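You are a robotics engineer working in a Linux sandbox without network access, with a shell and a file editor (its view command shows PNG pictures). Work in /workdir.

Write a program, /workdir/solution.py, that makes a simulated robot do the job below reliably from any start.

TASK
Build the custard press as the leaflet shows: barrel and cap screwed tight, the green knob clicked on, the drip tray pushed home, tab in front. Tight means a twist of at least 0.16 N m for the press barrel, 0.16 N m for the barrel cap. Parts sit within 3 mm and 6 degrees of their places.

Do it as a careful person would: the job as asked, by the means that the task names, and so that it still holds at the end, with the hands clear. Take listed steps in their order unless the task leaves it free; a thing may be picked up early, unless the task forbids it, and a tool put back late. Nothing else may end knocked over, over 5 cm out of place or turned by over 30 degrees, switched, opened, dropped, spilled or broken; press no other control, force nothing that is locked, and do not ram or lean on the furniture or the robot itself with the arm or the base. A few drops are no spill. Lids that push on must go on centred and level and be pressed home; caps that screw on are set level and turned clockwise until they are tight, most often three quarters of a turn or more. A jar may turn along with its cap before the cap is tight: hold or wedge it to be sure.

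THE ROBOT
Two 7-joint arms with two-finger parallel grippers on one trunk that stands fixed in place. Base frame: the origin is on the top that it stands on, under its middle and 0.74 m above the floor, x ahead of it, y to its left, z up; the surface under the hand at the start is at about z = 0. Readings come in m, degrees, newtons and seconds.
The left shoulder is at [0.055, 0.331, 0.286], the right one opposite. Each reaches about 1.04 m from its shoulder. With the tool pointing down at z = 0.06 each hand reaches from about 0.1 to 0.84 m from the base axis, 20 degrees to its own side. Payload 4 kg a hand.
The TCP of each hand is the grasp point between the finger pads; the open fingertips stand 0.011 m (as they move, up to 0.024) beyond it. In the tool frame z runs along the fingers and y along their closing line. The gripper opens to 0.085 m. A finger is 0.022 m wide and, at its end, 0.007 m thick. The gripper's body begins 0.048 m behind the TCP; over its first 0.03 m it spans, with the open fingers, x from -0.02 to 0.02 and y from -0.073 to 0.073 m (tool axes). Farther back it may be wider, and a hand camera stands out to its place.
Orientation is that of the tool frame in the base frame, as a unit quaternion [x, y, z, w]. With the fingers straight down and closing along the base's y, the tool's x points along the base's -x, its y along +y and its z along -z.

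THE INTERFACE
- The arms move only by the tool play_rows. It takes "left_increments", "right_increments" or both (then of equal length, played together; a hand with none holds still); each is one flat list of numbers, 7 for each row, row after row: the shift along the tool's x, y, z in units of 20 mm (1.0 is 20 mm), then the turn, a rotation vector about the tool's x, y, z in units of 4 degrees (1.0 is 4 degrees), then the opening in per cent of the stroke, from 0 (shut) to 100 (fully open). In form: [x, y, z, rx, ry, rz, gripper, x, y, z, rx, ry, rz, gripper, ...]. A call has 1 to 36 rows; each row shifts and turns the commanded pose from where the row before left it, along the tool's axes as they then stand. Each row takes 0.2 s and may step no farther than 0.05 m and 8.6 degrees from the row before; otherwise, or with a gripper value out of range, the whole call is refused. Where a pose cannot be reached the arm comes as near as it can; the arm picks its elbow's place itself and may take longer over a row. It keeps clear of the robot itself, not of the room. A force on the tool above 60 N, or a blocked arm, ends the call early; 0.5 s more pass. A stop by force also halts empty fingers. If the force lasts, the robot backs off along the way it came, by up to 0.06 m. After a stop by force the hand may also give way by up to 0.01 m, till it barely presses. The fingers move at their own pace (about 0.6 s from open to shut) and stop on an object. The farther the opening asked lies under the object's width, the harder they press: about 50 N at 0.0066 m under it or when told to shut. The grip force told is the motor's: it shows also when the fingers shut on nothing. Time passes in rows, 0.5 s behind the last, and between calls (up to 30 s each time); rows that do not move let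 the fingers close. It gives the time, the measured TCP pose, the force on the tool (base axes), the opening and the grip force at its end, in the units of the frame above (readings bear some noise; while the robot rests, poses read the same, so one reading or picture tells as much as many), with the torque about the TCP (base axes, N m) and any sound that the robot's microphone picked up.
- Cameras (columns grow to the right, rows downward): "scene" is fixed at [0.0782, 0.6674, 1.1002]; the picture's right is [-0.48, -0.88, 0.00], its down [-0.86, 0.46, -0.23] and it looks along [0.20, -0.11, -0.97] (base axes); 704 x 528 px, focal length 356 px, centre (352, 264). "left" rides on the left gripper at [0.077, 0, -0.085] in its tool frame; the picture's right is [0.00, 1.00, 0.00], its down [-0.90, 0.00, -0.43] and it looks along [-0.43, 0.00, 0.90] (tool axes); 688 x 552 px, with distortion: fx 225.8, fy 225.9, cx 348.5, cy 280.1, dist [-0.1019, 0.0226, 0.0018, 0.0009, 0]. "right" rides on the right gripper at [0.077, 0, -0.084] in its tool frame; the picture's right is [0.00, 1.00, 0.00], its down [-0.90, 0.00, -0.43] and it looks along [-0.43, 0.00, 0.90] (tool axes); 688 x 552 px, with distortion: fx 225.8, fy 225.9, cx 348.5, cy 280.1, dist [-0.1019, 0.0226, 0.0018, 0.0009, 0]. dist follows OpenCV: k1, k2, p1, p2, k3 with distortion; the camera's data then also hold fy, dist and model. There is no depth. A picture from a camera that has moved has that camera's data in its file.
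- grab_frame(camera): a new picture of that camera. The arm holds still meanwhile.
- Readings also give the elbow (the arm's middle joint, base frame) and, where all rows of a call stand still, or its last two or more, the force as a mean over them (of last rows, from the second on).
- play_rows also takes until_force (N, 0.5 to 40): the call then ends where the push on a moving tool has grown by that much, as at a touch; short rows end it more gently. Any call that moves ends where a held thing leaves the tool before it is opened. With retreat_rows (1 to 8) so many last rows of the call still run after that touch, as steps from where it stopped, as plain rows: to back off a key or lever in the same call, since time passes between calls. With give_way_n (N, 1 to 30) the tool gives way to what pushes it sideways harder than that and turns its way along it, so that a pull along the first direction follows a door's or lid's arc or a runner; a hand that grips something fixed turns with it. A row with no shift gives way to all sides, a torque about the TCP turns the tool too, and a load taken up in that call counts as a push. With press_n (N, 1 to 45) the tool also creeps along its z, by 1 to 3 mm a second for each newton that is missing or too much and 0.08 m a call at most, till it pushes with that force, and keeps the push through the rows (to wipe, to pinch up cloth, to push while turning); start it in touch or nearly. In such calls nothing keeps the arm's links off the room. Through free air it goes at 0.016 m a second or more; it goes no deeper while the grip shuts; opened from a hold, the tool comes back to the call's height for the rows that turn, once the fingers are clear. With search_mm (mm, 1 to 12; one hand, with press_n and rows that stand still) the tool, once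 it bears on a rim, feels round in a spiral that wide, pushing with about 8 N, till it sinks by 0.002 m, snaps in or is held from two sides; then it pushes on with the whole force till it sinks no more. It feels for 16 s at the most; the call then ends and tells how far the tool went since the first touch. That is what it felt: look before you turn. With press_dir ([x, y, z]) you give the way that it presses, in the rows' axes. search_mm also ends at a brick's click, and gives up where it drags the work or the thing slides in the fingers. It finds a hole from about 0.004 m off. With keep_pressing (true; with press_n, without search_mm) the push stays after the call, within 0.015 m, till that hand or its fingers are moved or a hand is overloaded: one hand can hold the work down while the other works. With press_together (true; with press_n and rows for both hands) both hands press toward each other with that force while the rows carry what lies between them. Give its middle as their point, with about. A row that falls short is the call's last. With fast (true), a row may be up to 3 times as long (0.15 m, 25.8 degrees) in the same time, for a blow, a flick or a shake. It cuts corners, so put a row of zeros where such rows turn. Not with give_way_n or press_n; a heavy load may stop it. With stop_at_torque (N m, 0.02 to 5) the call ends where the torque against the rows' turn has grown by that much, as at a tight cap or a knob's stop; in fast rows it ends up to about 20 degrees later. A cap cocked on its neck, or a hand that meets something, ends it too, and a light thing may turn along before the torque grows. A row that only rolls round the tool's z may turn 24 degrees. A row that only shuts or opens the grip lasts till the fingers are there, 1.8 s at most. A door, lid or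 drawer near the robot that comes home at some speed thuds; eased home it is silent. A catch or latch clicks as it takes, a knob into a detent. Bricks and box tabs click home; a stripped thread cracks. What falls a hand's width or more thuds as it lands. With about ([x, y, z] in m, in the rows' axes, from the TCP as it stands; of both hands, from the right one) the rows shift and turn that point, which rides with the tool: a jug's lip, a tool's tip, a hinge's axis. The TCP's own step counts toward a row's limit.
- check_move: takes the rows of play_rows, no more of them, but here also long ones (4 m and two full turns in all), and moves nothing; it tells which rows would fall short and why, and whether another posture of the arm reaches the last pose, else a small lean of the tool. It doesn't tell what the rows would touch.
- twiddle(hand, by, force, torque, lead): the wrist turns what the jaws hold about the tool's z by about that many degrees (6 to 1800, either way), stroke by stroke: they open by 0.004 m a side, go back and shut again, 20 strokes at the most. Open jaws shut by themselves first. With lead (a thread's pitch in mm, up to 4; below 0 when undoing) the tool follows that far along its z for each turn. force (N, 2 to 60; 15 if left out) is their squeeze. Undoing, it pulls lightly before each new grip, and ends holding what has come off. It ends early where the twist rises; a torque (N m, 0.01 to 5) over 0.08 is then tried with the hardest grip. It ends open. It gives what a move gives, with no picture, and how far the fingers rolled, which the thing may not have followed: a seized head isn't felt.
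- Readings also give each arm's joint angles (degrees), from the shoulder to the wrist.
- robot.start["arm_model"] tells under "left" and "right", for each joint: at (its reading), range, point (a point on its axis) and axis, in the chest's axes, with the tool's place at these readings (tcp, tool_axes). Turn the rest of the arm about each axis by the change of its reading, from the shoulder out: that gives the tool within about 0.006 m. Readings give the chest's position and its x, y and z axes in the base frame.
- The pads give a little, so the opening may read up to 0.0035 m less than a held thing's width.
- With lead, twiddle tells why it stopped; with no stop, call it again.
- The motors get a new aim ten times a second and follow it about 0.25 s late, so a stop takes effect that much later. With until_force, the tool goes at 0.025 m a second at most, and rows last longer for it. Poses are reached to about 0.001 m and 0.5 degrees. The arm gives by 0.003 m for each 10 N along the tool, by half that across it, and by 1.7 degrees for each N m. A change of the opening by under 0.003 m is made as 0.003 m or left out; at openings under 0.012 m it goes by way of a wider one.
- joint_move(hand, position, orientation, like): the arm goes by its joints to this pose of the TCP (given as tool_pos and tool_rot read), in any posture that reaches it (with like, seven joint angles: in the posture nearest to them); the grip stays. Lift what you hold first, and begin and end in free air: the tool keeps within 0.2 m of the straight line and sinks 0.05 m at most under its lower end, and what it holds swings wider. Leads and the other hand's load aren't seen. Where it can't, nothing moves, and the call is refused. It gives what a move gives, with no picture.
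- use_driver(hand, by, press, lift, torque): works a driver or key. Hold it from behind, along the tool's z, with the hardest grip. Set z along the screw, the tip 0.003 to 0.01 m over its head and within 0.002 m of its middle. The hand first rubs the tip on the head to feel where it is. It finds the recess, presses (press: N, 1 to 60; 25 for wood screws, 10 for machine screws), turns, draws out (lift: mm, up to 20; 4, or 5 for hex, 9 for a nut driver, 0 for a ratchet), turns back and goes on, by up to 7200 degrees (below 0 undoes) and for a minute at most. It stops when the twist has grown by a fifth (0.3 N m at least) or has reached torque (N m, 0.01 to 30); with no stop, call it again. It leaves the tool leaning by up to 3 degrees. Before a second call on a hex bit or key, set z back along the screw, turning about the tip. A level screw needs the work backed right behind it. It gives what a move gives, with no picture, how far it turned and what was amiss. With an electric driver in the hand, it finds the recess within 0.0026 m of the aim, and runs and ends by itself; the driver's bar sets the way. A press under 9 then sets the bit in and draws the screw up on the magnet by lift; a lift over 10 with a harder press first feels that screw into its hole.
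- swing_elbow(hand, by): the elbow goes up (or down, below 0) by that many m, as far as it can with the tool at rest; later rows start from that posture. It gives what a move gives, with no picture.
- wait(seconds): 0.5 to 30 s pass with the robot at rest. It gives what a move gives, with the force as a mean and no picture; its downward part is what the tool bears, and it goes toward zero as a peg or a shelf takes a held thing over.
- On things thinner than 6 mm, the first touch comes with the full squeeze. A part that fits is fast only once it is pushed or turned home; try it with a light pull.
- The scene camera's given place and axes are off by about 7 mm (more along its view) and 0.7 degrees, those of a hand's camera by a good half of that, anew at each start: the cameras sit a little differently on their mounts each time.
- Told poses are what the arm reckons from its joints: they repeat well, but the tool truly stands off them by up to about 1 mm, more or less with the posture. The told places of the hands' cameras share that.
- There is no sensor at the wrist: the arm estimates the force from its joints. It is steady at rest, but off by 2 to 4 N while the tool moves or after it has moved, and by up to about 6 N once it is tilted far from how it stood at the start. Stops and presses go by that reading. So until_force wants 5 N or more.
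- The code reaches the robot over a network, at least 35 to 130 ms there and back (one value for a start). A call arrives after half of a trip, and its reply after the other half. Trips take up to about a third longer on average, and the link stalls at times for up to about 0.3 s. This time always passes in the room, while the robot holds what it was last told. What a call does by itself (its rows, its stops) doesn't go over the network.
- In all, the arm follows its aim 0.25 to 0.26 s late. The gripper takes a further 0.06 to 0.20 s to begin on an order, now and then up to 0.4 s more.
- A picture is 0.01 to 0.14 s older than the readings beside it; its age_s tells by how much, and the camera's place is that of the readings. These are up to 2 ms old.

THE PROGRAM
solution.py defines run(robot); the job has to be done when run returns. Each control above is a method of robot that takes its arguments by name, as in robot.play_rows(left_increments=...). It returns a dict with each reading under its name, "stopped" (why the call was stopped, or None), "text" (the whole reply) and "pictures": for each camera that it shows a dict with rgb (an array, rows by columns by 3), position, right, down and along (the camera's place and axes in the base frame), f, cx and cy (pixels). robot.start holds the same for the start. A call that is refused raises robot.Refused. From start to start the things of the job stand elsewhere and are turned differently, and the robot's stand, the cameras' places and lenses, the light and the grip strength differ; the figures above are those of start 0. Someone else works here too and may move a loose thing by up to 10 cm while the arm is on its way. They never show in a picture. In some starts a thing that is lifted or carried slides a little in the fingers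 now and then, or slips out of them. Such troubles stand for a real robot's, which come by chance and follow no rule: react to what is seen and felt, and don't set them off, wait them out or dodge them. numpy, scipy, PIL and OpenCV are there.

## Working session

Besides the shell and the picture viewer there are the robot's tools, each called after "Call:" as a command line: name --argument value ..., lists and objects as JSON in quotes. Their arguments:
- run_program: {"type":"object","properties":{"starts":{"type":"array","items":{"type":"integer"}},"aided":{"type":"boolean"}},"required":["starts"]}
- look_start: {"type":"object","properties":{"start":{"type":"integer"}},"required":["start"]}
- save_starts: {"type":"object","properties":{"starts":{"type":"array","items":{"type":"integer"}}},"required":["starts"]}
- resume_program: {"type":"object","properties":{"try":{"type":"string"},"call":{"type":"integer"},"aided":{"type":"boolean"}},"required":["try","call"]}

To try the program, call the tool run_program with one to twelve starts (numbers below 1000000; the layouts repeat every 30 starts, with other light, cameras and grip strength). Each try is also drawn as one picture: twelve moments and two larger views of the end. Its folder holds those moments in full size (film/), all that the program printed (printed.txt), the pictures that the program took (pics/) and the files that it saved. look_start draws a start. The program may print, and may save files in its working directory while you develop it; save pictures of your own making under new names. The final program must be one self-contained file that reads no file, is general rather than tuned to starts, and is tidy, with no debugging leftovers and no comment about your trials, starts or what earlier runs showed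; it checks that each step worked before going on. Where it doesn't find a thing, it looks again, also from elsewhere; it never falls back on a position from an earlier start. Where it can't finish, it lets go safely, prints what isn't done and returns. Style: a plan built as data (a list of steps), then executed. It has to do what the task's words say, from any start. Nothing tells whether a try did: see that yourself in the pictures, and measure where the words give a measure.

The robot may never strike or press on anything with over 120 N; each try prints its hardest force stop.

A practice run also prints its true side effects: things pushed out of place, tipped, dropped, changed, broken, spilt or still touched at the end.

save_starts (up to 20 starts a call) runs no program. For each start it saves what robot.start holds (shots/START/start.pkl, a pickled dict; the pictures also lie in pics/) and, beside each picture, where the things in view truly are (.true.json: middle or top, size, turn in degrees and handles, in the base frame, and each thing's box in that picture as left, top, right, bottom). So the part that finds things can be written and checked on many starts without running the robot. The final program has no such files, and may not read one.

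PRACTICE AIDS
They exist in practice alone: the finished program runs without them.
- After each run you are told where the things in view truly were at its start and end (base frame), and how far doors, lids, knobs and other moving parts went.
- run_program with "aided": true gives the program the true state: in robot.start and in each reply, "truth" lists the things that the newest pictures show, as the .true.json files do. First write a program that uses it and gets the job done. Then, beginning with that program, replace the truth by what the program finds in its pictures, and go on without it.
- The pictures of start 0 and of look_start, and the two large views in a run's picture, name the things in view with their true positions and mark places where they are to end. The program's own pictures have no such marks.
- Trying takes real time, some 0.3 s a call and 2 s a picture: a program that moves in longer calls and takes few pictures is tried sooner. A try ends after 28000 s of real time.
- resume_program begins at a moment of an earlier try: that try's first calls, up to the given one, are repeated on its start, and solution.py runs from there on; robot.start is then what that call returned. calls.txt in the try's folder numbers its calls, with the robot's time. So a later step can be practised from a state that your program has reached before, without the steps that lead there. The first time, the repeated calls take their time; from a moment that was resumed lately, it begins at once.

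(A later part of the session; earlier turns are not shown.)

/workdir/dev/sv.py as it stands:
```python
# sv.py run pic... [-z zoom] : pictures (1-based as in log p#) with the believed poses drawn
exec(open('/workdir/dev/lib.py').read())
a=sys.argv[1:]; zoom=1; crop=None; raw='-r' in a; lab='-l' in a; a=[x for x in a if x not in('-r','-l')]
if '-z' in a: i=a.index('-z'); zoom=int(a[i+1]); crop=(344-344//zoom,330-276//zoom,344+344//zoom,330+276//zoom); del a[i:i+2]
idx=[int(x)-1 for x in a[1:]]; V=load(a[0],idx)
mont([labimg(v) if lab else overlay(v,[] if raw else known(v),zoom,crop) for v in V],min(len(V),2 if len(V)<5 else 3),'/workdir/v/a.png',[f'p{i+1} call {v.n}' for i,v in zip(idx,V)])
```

```bash
cd /workdir && cat > lg.sh <<'E'
#!/bin/bash
# lg.sh run [from-regex to-regex]: compact log
grep -v "joints allow a turn about the tool's z of: \[[-0-9., ]*\]\"\] F" /workdir/runs/$1/log.txt | sed -e 's/ tilt 0.0//g' -e 's/  */ /g' -e 's/\[ /[/g' -e 's/ \]/]/g' -e 's/ yaw -\?0 / /g' -e "s/; the commanded pose [^\"']*//" -e 's/ (left hand)//' -e 's/the force on the tool changed by as much as was asked/FORCE/' -e "s/{'hand': 'left', 'by.*lead': 2}//" -e 's/ c[0-9]*\]/]/' -e 's/ next \[.*//' | cut -c1-220 | if [ -n "$2" ]; then sed -n "/$2/,/$3/p"; else cat; fi
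E
chmod +x lg.sh; ./lg.sh 021_start0 "assemble drip" "assemble barrel$" | grep -v "locate.*True\| find \| pick " 
```

```text
[29 p14 57s] assemble drip tray
[33 p16 81s] sightings drip tray -> 0.63 [198.6 603.3 0.] yaw 114
[38 p18 88s] confirm drip tray -> True q 0.45 moved [-0.1 -0.3]
[42 p18 93s] grasp drip tray -> cost 0.8 lean 0/0 w 32.0 held [-41.6 -0.5 44.5]
[44 p19 94s] inspect -> tight 0.41 [0. -0.2 0.] p-0.0 free 0.52 [-1.2 -0.2 -0.6] p-0.7 took [-1.2 -0.2 -0.6] p-0.7 at [9.4 -232.7 31.2] tilt 0.5
[44 p19 94s] insert drip tray
[46 p20 100s] inspect -> tight 0.32 [0. 0.1 -0.] p-0.0 free 0.58 [0.5 -0.3 0.5] p-0.3 took [0.5 -0.3 0.5] p-0.3 at [1.7 -80.1 47.9] tilt 0.1
[46 p20 100s] confirm stand -> True q 0.40 moved [-0.1 -0.3]
[48 p21 102s] inspect -> tight 0.45 [-0. 0.4 0.] p0.0 free 0.55 [-0.3 0.2 -0.2] p-0.1 took [-0.3 0.2 -0.2] p-0.1 at [0.7 -79.3 25.4] tilt 0.1
[48 p21 102s] confirm stand -> False q 0.00 moved [0. 0.]
[53 p23 110s] sightings stand -> 0.81 [425.6 553.9 0.] yaw -105
[55 p24 116s] inspect -> tight 0.27 [0. -0.3 0.] p-0.0 free 0.55 [0.1 0. 0.9] p0.1 took [0.1 0. 0.9] p0.1 at [0.6 -79.8 47.3] tilt 0.2
[55 p24 116s] confirm stand -> True q 0.42 moved [-1. 0.3]
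[57 p25 118s] inspect -> tight 0.38 [-0. 0. -0.] p0.0 free 0.57 [-0.7 0.1 -0.] p-0.1 took [-0.7 0.1 -0.] p-0.1 at [0.4 -78.8 24.9] tilt 0.1
[57 p25 118s] confirm stand -> False q 0.00 moved [0. 0.]
[62 p27 126s] sightings stand -> 0.80 [425.6 554.1 0.] yaw -105
[64 p28 132s] inspect -> tight 0.54 [-0. -0.3 0.] p-0.0 free 0.58 [0.1 -0.2 -0.4] p0.1 took [-0. -0.3 0.] p-0.0 at [1.5 -79.4 47.8] tilt 0.4
[64 p28 132s] confirm stand -> True q 0.41 moved [0.7 -1.4]
[66 p29 134s] inspect -> tight 0.47 [0. 0.1 0.] p-0.0 free 0.54 [0.1 0.2 0.3] p-0.0 took [0. 0.1 -0.] p-0.0 at [-0.5 -78.7 25.1] tilt 0.1
[66 p29 134s] confirm stand -> False q 0.00 moved [0. 0.]
[71 p31 141s] sightings stand -> 0.80 [425.4 553.9 0.] yaw -105
[73 p32 148s] inspect -> tight 0.34 [-0. -0.1 -0.] p-0.0 free 0.36 [-0.4 0. -0.3] p0.4 took [-6.8 0. 5.7] p-0.8 at [0.4 -72.3 41.6] tilt 0.7
[73 p32 148s] confirm stand -> True q 0.48 moved [0.9 -1.1]
[75 p33 150s] inspect -> tight 0.22 [0. 0. 0.] p0.0 free 0.34 [0.6 0. 0.6] p-0.4 took [3.8 -0.2 5.4] p4.4 at [0.2 -84.3 19.9] tilt 4.4
[75 p33 150s] confirm stand -> False q 0.00 moved [0. 0.]
[80 p35 158s] sightings stand -> 0.78 [425.5 553.9 0.] yaw -104
[80 p35 158s] !! insert the drip tray does not come to lie in line
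[80 p35 158s] !! assemble the drip tray does not come to lie in line
[80 p35 158s] recover 
[82 p36 162s] inspect -> tight 0.30 [-0. -0.2 -0.] p-0.0 free 0.45 [-0.3 -0.1 -0.7] p0.7 took [-7.2 0.1 6.3] p-0.4 at [107.5 92.5 195.] tilt 2.6
[82 p36 162s] set_down 
[84 p37 169s] inspect -> tight 0.29 [0. -0. 0.] p0.0 free 0.42 [0.1 -0.1 0.7] p0.1 took [-3.4 0. 4.3] p-0.4 at [273.4 99.6 26.4] tilt 0.5
[88 p37 178s] assemble drip tray
[92 p39 184s] sightings drip tray -> 0.55 [453.9 239. 0.] yaw 2 | 0.55 [453.9 239. 0.] yaw 2
[97 p41 195s] confirm drip tray -> True q 0.47 moved [0.7 0.3]
[101 p41 200s] grasp drip tray -> cost 0.2 lean 1/0 w 32.0 held [42.5 0.6 44.7]
[103 p42 201s] inspect -> tight 0.49 [-0. -0.5 -0.] p-0.0 free 0.53 [-0.8 0.3 2.5] p-0.6 took [-0.8 0.3 2.5] p-0.6 at [297.8 107.7 26.7] tilt 1.5
[103 p42 201s] insert drip tray
[105 p43 207s] inspect -> tight 0.53 [0. -0.5 0.] p0.0 free 0.54 [0. -0.4 0.2] p1.2 took [0. -0.5 0.] p0.0 at [0.2 -80.8 47.4] tilt 0.1
[105 p43 207s] confirm stand -> True q 0.62 moved [1.2 0.6]
[107 p44 209s] inspect -> tight 0.48 [0. 0.8 -0.] p0.0 free 0.55 [-0.7 0.7 0.9] p0.9 took [0. 0.8 -0.] p0.0 at [0.7 -80.3 24.8] tilt 0.1
[107 p44 209s] confirm stand -> True q 0.55 moved [-0.8 -0.7]
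[113 p44 220s] insert drip tray -> [0.6 -25.6 13.2]
[125 p47 240s] check drip tray q 0.54 [-0.9 -6. 10.5] tilt 1.9
[125 p47 240s] assemble steel nozzle
[129 p49 250s] sightings steel nozzle -> 0.76 [161.4 882.2 0.] | 0.22 [187.8 865.7 6.8] tilt 58.0 yaw 148
[138 p51 266s] grasp steel nozzle -> cost 0.9 lean 0/0 w 46.7 held [0.3 -0.7 45.9]
[140 p52 268s] inspect -> tight 0.37 [-0. 1.3 0.] p0.0 free 0.56 [-0.4 1.4 -0.5] p-0.1 took [-0.4 1.4 -0.5] p-0.1 at [-250.6 -339.2 30.5] tilt 0.2
[140 p52 268s] insert steel nozzle
[142 p53 272s] inspect -> tight 0.39 [0. 0.7 -0.] p-0.0 free 0.58 [0.4 0.3 0.4] p-0.2 took [0.4 0.3 0.4] p-0.2 at [1.4 -0.6 105.3] tilt 0.3
[144 p54 274s] inspect -> tight 0.48 [0. 0.2 -0.] p-0.0 free 0.59 [0.3 0. 0.2] p0.0 took [0.3 0. 0.2] p0.0 at [0.6 -0.3 80.1] tilt 0.2
[148 p54 281s] insert steel nozzle -> [0.6 -0.6 52.7] tilt 0.2
[154 p56 289s] check steel nozzle q 0.71 [0.4 -0.2 49.1] tilt 0.2
[154 p56 289s] assemble blue nozzle
[158 p58 297s] sightings blue nozzle -> 0.69 [85.1 780.5 0.] | 0.16 [87.3 751. 6.8] tilt 58.0 yaw 97
[167 p60 312s] grasp blue nozzle -> cost 1.6 lean 0/0 w 46.7 held [-0.2 -1. 45.3]
[169 p61 314s] inspect -> tight 0.33 [0. 1.3 0.] p-0.0 free 0.50 [0.4 1.5 0.1] p-0.4 took [0.4 1.5 0.1] p-0.4 at [-131.6 -387.1 30.7] tilt 0.5
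[169 p61 314s] insert blue nozzle
[171 p62 318s] inspect -> tight 0.43 [0. 0.3 0.] p-0.0 free 0.61 [0.4 -0. 0.2] p-0.1 took [0.4 -0. 0.2] p-0.1 at [86.7 -0.4 97.4] tilt 0.3
[173 p63 320s] inspect -> tight 0.59 [0. 0.3 -0.] p0.0 free 0.60 [0.1 0.2 -0.1] p0.4 took [0. 0.3 0.] p0.0 at [86.1 -0.8 72.2] tilt 0.2
[177 p63 326s] insert blue nozzle -> [86.6 -0.4 45.3] tilt 0.3
[183 p65 335s] check blue nozzle q 0.73 [86.2 -0.2 41.] tilt 0.4
[183 p65 335s] assemble seal ring
[187 p67 342s] confirm knob -> True q 0.74 moved [0.7 1.1]
[187 p67 342s] sightings seal ring -> 0.75 [234.8 814.9 43.] | 0.01 [276. 837.7 43.]
[196 p69 356s] grasp seal ring -> cost 2.6 lean 0/0 w 40.0 held [-0.3 -0.2 19.5]
[198 p70 358s] inspect -> tight 0.32 [0. -0.1 -0.] p-0.0 free 0.49 [-1.9 -0.3 2.3] p0.0 took [-4.5 -0.1 6.1] p-1.7 at [-200.3 -249.4 66.5] tilt 1.7
[198 p70 358s] insert seal ring
[200 p71 362s] inspect -> tight 0.47 [0. 0.8 0.] p-0.1 free 0.50 [0.8 0.9 -1.3] p2.8 took [0.8 0.9 -1.3] p2.9 at [2. 2. 117.7] tilt 2.9
[202 p72 365s] inspect -> tight 0.50 [0. 0.1 0.] p0.1 free 0.53 [0.8 0.3 -0.6] p0.4 took [0. 0.1 0.] p0.0 at [0.1 0.4 91.1] tilt 0.4
[206 p72 369s] insert seal ring -> [0.2 0.9 86.9] tilt 0.2
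[212 p74 377s] check seal ring q 0.32 [0.5 0.9 81.9] tilt 14.2
[212 p74 377s] !! assemble the seal ring is not in its place
[212 p74 377s] recover 
[214 p74 381s] assemble seal ring
[218 p76 385s] sightings seal ring -> 0.04 [455. 585.7 66.] | 0.00 [468.2 587.7 43.]
[220 p77 392s] confirm seal ring -> True q 0.53 moved [5.7 2.5]
[220 p77 392s] !! grasp there is no room to take the seal ring this way
[220 p77 392s] !! assemble there is no room to take the seal ring this way
[220 p77 392s] recover 
[222 p77 395s] assemble seal ring
[226 p79 400s] sightings seal ring -> 0.02 [391.4 519.7 66.] | 0.01 [471.6 574.1 66.]
[228 p80 405s] confirm seal ring -> True q 0.44 moved [5. 0.8]
[231 p81 409s] confirm seal ring -> True q 0.25 moved [-0.2 0.6]
[235 p81 414s] . play_rows {} ['stopped in row 1: the held thing left the tool'] F [-1.7 1.4 0.6]
[235 p81 414s] grasp seal ring -> cost 3.6 lean 12/0 w 41.2 held [-0.2 -0. 18.3]
[237 p82 416s] inspect -> tight 0.04 [-0. 0.3 0.] p0.0 free 0.05 [0.6 0.3 -0.1] p-0.7 took [8.7 0.1 6.8] p15.0 at [-12.4 7.3 107.9] tilt 23.9
[237 p82 416s] insert seal ring
[239 p83 419s] !! inspect the seal ring is not in the fingers
[239 p83 419s] !! insert the seal ring is not in the fingers
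[239 p83 419s] !! assemble the seal ring is not in the fingers
[239 p83 419s] recover 
[241 p84 422s] !! inspect the seal ring is not in the fingers
[243 p84 426s] assemble seal ring
[247 p86 431s] sightings seal ring -> 0.02 [401. 513.7 66.] | 0.01 [456.9 575.1 66.]
[256 p88 443s] grasp seal ring -> cost 3.5 lean 1/0 w 39.6 held [-0.1 0.1 19.4]
[257 p88 444s] . play_rows {} ['stopped in row 1: the held thing left the tool'] F [0.5 1. 1.9]
[257 p88 444s] !! assemble stopped in row 1: the held thing left the tool
[257 p88 444s] recover 
[259 p89 446s] inspect -> tight 0.02 [-0. -0.1 0.] p-0.0 free 0.03 [-0.4 -0.5 1.5] p3.1 took [11.3 -0.9 4.3] p11.8 at [-11.2 5.1 111.1] tilt 13.0
[259 p89 446s] set_down 
[261 p90 448s] !! inspect the seal ring is not in the fingers
[261 p90 448s] !! set_down the seal ring is not in the fingers
[263 p90 452s] assemble seal ring
[267 p92 457s] sightings seal ring -> 0.02 [355.1 614. 13.] | 0.01 [452.4 587.5 66.]
[276 p94 470s] grasp seal ring -> cost 3.3 lean 5/0 w 40.0 held [-0.1 -0.4 20.1]
[278 p95 472s] inspect -> tight 0.33 [-0. 0.1 0.] p-0.0 free 0.40 [-0. 0.4 -0.9] p1.8 took [-0.9 0.5 -0.1] p6.5 at [-1. -1.8 113.8] tilt 7.3
[278 p95 472s] insert seal ring
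[280 p96 474s] inspect -> tight 0.33 [-0. 0.1 -0.] p0.4 free 0.41 [0.4 0.1 -0.3] p-1.3 took [-5. 0.1 5.9] p-8.2 at [5.1 -2.8 110.] tilt 8.1
[282 p97 476s] inspect -> tight 0.40 [-0. -0.5 0.] p-0.1 free 0.41 [0.9 0.4 -1.6] p0.5 took [1.6 0.3 -2.5] p1.3 at [-1.7 0.7 117.4] tilt 1.2
[284 p98 478s] inspect -> tight 0.36 [0. -0.3 0.] p-0.0 free 0.51 [1.3 -0.6 -0.6] p4.4 took [1.3 -0.6 -0.6] p4.4 at [-1.4 -0.3 90.2] tilt 4.2
[286 p99 480s] inspect -> tight 0.28 [-0. -0. 0.] p0.2 free 0.39 [1.6 0.5 -2.5] p-0.1 took [-4.2 -0.3 4.3] p-5.7 at [3.4 -3.1 110.8] tilt 5.8
[286 p99 480s] confirm stand -> True q 0.69 moved [-0.3 -0.9]
[288 p100 482s] inspect -> tight 0.35 [0. -0.7 0.] p-0.1 free 0.40 [1.6 1. -2.] p-0.2 took [4.8 0.5 -4.3] p-2.6 at [-4.1 2.6 119.2] tilt 3.0
[290 p101 485s] inspect -> tight 0.32 [0. -0.1 0.] p-0.3 free 0.35 [0.2 -0.1 0.2] p-0.3 took [0.5 -0.1 -1.8] p9.4 at [-1.1 0.3 92.] tilt 9.6
[290 p101 485s] !! insert the seal ring does not come to lie in line
[290 p101 485s] !! assemble the seal ring does not come to lie in line
[290 p101 485s] recover 
[292 p102 488s] inspect -> tight 0.45 [-0. -0. 0.] p0.3 free 0.45 [-0.1 -0. 0.2] p0.5 took [0. -0. 0.] p0.0 at [-0.7 0.7 122.4] tilt 9.5
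[292 p102 488s] set_down 
[294 p103 490s] inspect -> tight 0.38 [-0. 0. 0.] p0.3 free 0.43 [-0.2 0.2 -0.4] p-2.9 took [-0.2 0.2 -0.4] p-3.2 at [-0.7 -1.1 113.5] tilt 7.1
[298 p103 498s] assemble seal ring
[302 p105 503s] sightings seal ring -> 0.04 [457.4 585. 66.] | 0.02 [523.4 544. 13.]
[311 p107 516s] grasp seal ring -> cost 3.5 lean 5/0 w 41.2 held [0.5 -0. 19.4]
[313 p108 518s] inspect -> tight 0.34 [0. 0.3 0.] p-0.0 free 0.42 [-0.3 0.7 -0.2] p2.1 took [-0.3 0.7 -0.2] p2.1 at [-3. -0.1 113.9] tilt 4.5
[313 p108 518s] insert seal ring
[315 p109 520s] inspect -> tight 0.37 [-0. 0.2 0.] p0.1 free 0.40 [1.6 -0.2 -0.9] p2.3 took [1.6 -0.2 -0.9] p2.1 at [-1.3 0.1 116.] tilt 2.0
[317 p110 523s] inspect -> tight 0.42 [-0. -0.4 -0.] p0.3 free 0.46 [-0.4 -0.4 0.3] p1.1 took [0. -0.4 -0.] p0.0 at [0.2 -0.7 89.9] tilt 0.2
[321 p110 528s] insert seal ring -> [0.3 0. 86.4] tilt 0.3
[327 p112 536s] check seal ring q 0.75 [0.9 0.5 81.2] tilt 2.2
[327 p112 536s] assemble barrel
```

```bash
cd /workdir && python dev/sv.py 021_start3 23 24 25 26 35 36 -z 2
```

```text
(no output)
```

View /workdir/v/a.png

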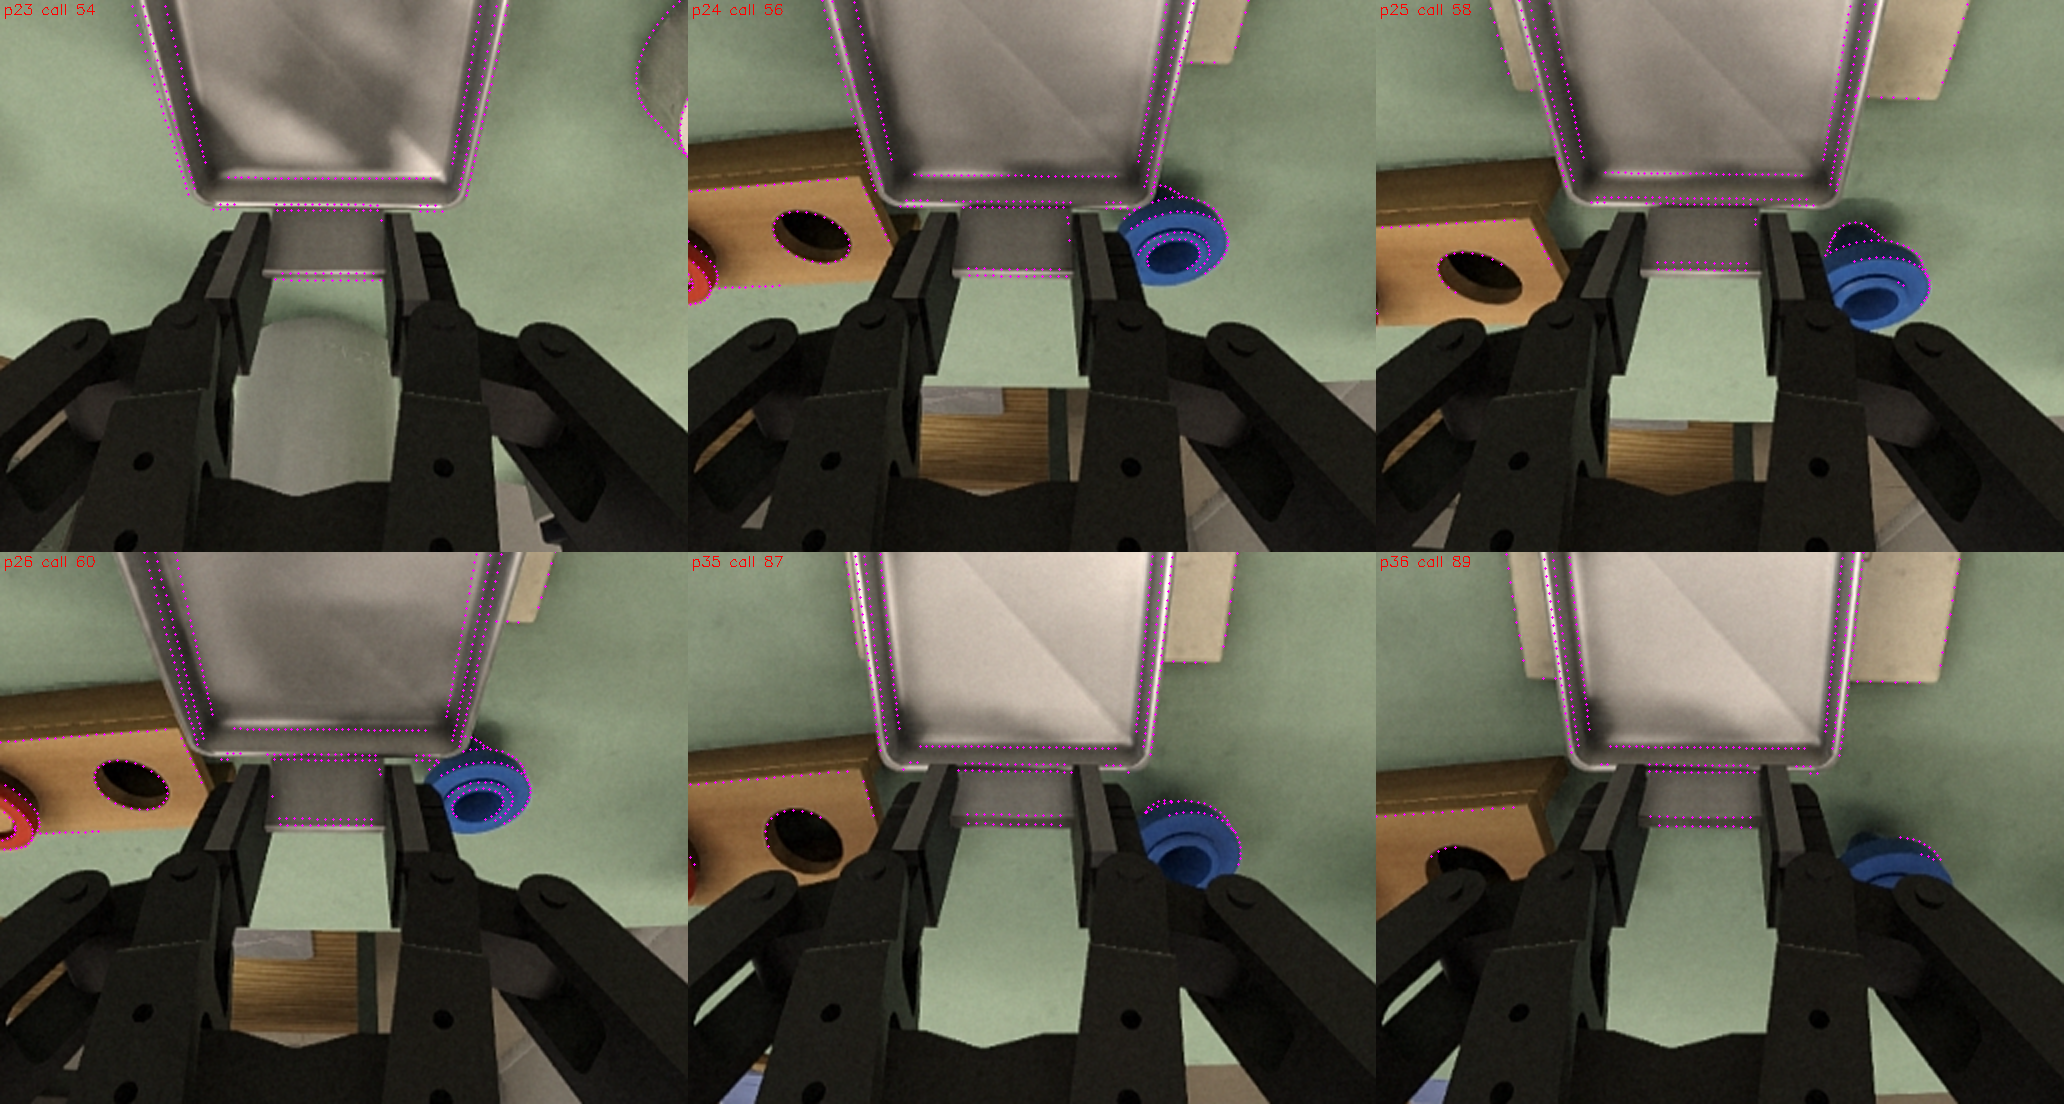

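```bash
cd /workdir && head -c 700 shots/3/pics/*left.true.json; echo; ./lg.sh 021_start3 | sed -n 18,24p; ./lg.sh 021_start0 "assemble barrel$" "assemble piston" | grep -v "locate.*True\| find \| pick "; python dev/sv.py 021_start0 69 70 72 73 74 77 -z 3
```

```text
{"time_s": 0.0, "things": [{"name": "press stand", "centre": [0.277, 0.597, 0.037], "size": [0.178, 0.15, 0.074], "yaw": -90.0, "tilt": 0, "foot_top_z": [0.0, 0.074], "box": [162, 219, 292, 317]}, {"name": "steel nozzle", "centre": [0.419, 0.866, 0.018], "size": [0.047, 0.047, 0.036], "yaw": -2.0, "tilt": 0, "foot_top_z": [0.0, 0.036], "box": [378, 329, 404, 353]}, {"name": "blue nozzle", "centre": [0.126, 0.56, 0.018], "size": [0.047, 0.047, 0.036], "yaw": 11.0, "tilt": 0, "foot_top_z": [0.0, 0.036], "box": [163, 152, 203, 191]}, {"name": "seal ring", "centre": [0.127, 0.776, 0.046], "size": [0.047, 0.047, 0.006], "yaw": 97.0, "tilt": 0, "foot_top_z": [0.043, 0.049], "box": [319, 144, 358, 
[30 p14 61s] find steel nozzle
[34 p16 84s] confirm drip tray -> True q 0.64 moved [1. -0.7]
[34 p16 84s] confirm barrel -> True q 0.59 moved [0.8 -0.8]
[34 p16 84s] sightings steel nozzle -> 0.22 [316.2 321.5 71.] tilt 180.0 yaw -180 | 0.21 [313.1 316.1 13.]
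[34 p16 84s] locate steel nozzle -> False 
[38 p18 100s] sightings steel nozzle -> 0.71 [419.3 865.9 0.] | 0.20 [412.5 837.8 6.8] tilt 58.0 yaw 79
[38 p18 100s] locate steel nozzle -> True [419.3 865.9 0.] yaw 0
[327 p112 536s] assemble barrel
[331 p114 546s] sightings barrel -> 0.46 [152.3 306.9 32.2] tilt 95.0 yaw -113 | 0.06 [170.2 368. 0.]
[333 p115 559s] confirm barrel -> True q 0.59 moved [-0.5 -1.2]
[333 p115 559s] confirm collar -> True q 0.57 moved [-0.1 -1.]
[333 p115 559s] confirm piston -> True q 0.58 moved [0.3 -3.2]
[336 p116 563s] confirm barrel -> True q 0.46 moved [0.9 2.1]
[340 p116 568s] grasp barrel -> cost 5.0 lean 50/45 w 48.1 held [-50.9 -0. 60.]
[342 p117 570s] inspect -> tight 0.42 [-0. -0.3 -0.] p0.0 free 0.68 [-1.8 -0.4 1.1] p-0.2 took [-1.8 -0.4 1.1] p-0.2 at [308.4 -202.7 62.3] tilt 95.0
[342 p117 570s] set_down 
[344 p118 576s] inspect -> tight 0.36 [-0. 0.5 -0.] p-0.0 free 0.36 [-0.4 0.4 0.] p-0.4 took [-0. 0.5 -0.] p-0.0 at [382. 94.9 31.6] tilt 0.3
[352 p120 590s] sightings barrel -> 0.45 [420.9 159.7 0.] | 0.13 [421.5 164.3 95.] tilt 180.0 yaw -180
[354 p121 596s] confirm barrel -> True q 0.48 moved [0.2 1.]
[357 p122 601s] confirm barrel -> True q 0.47 moved [0.2 -0.2]
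[361 p122 605s] grasp barrel -> cost 0.0 lean 0/0 w 48.1 held [-0.5 -0.9 81.8]
[363 p123 607s] inspect -> tight 0.48 [-0. 0.9 0.] p-0.0 free 0.48 [0. 1. 0.3] p-0.3 took [-0. 0.9 0.] p-0.0 at [382.4 95.6 29.8]
[363 p123 607s] insert barrel
[365 p124 612s] inspect -> tight 0.46 [0. -0.1 0.] p-0.0 free 0.57 [-1.1 -0. 0.9] p0.1 took [-1.1 -0. 0.9] p0.1 at [1. -1.9 117.4] tilt 0.3
[367 p125 615s] inspect -> tight 0.47 [0. -0.2 -0.] p-0.0 free 0.55 [0.1 -0.2 0.4] p0.0 took [0. -0.2 -0.] p-0.0 at [0. -1.3 93.2] tilt 0.3
[371 p125 621s] . play_rows {'until_force': 6} ["stopped in row 11: FORCE's line, as far along as the tool got"] F [0.2 -0.7 0.]
[371 p125 621s] insert barrel -> [0.1 -0.1 71.9] tilt 0.1
[372 p125 688s] . twiddle  ['fingers rolled: 950.0', 'strokes: 6'] F [-0.3 1.3 -0.2]
[373 p125 715s] . twiddle  ['fingers rolled: 119.0', 'strokes: 3', 'stopped: the twist at the wrist rose to the torque asked for'] F [0.8 0.5 0.3]
[374 p125 727s] . twiddle  ['fingers rolled: 1.0', 'strokes: 2', 'stopped: the twist at the wrist rose to the torque asked for'] F [-0.2 0.8 0.3]
[379 p127 735s] check barrel q 0.59 [0.2 -0.3 65.3] tilt 0.2
[379 p127 735s] assemble piston
```

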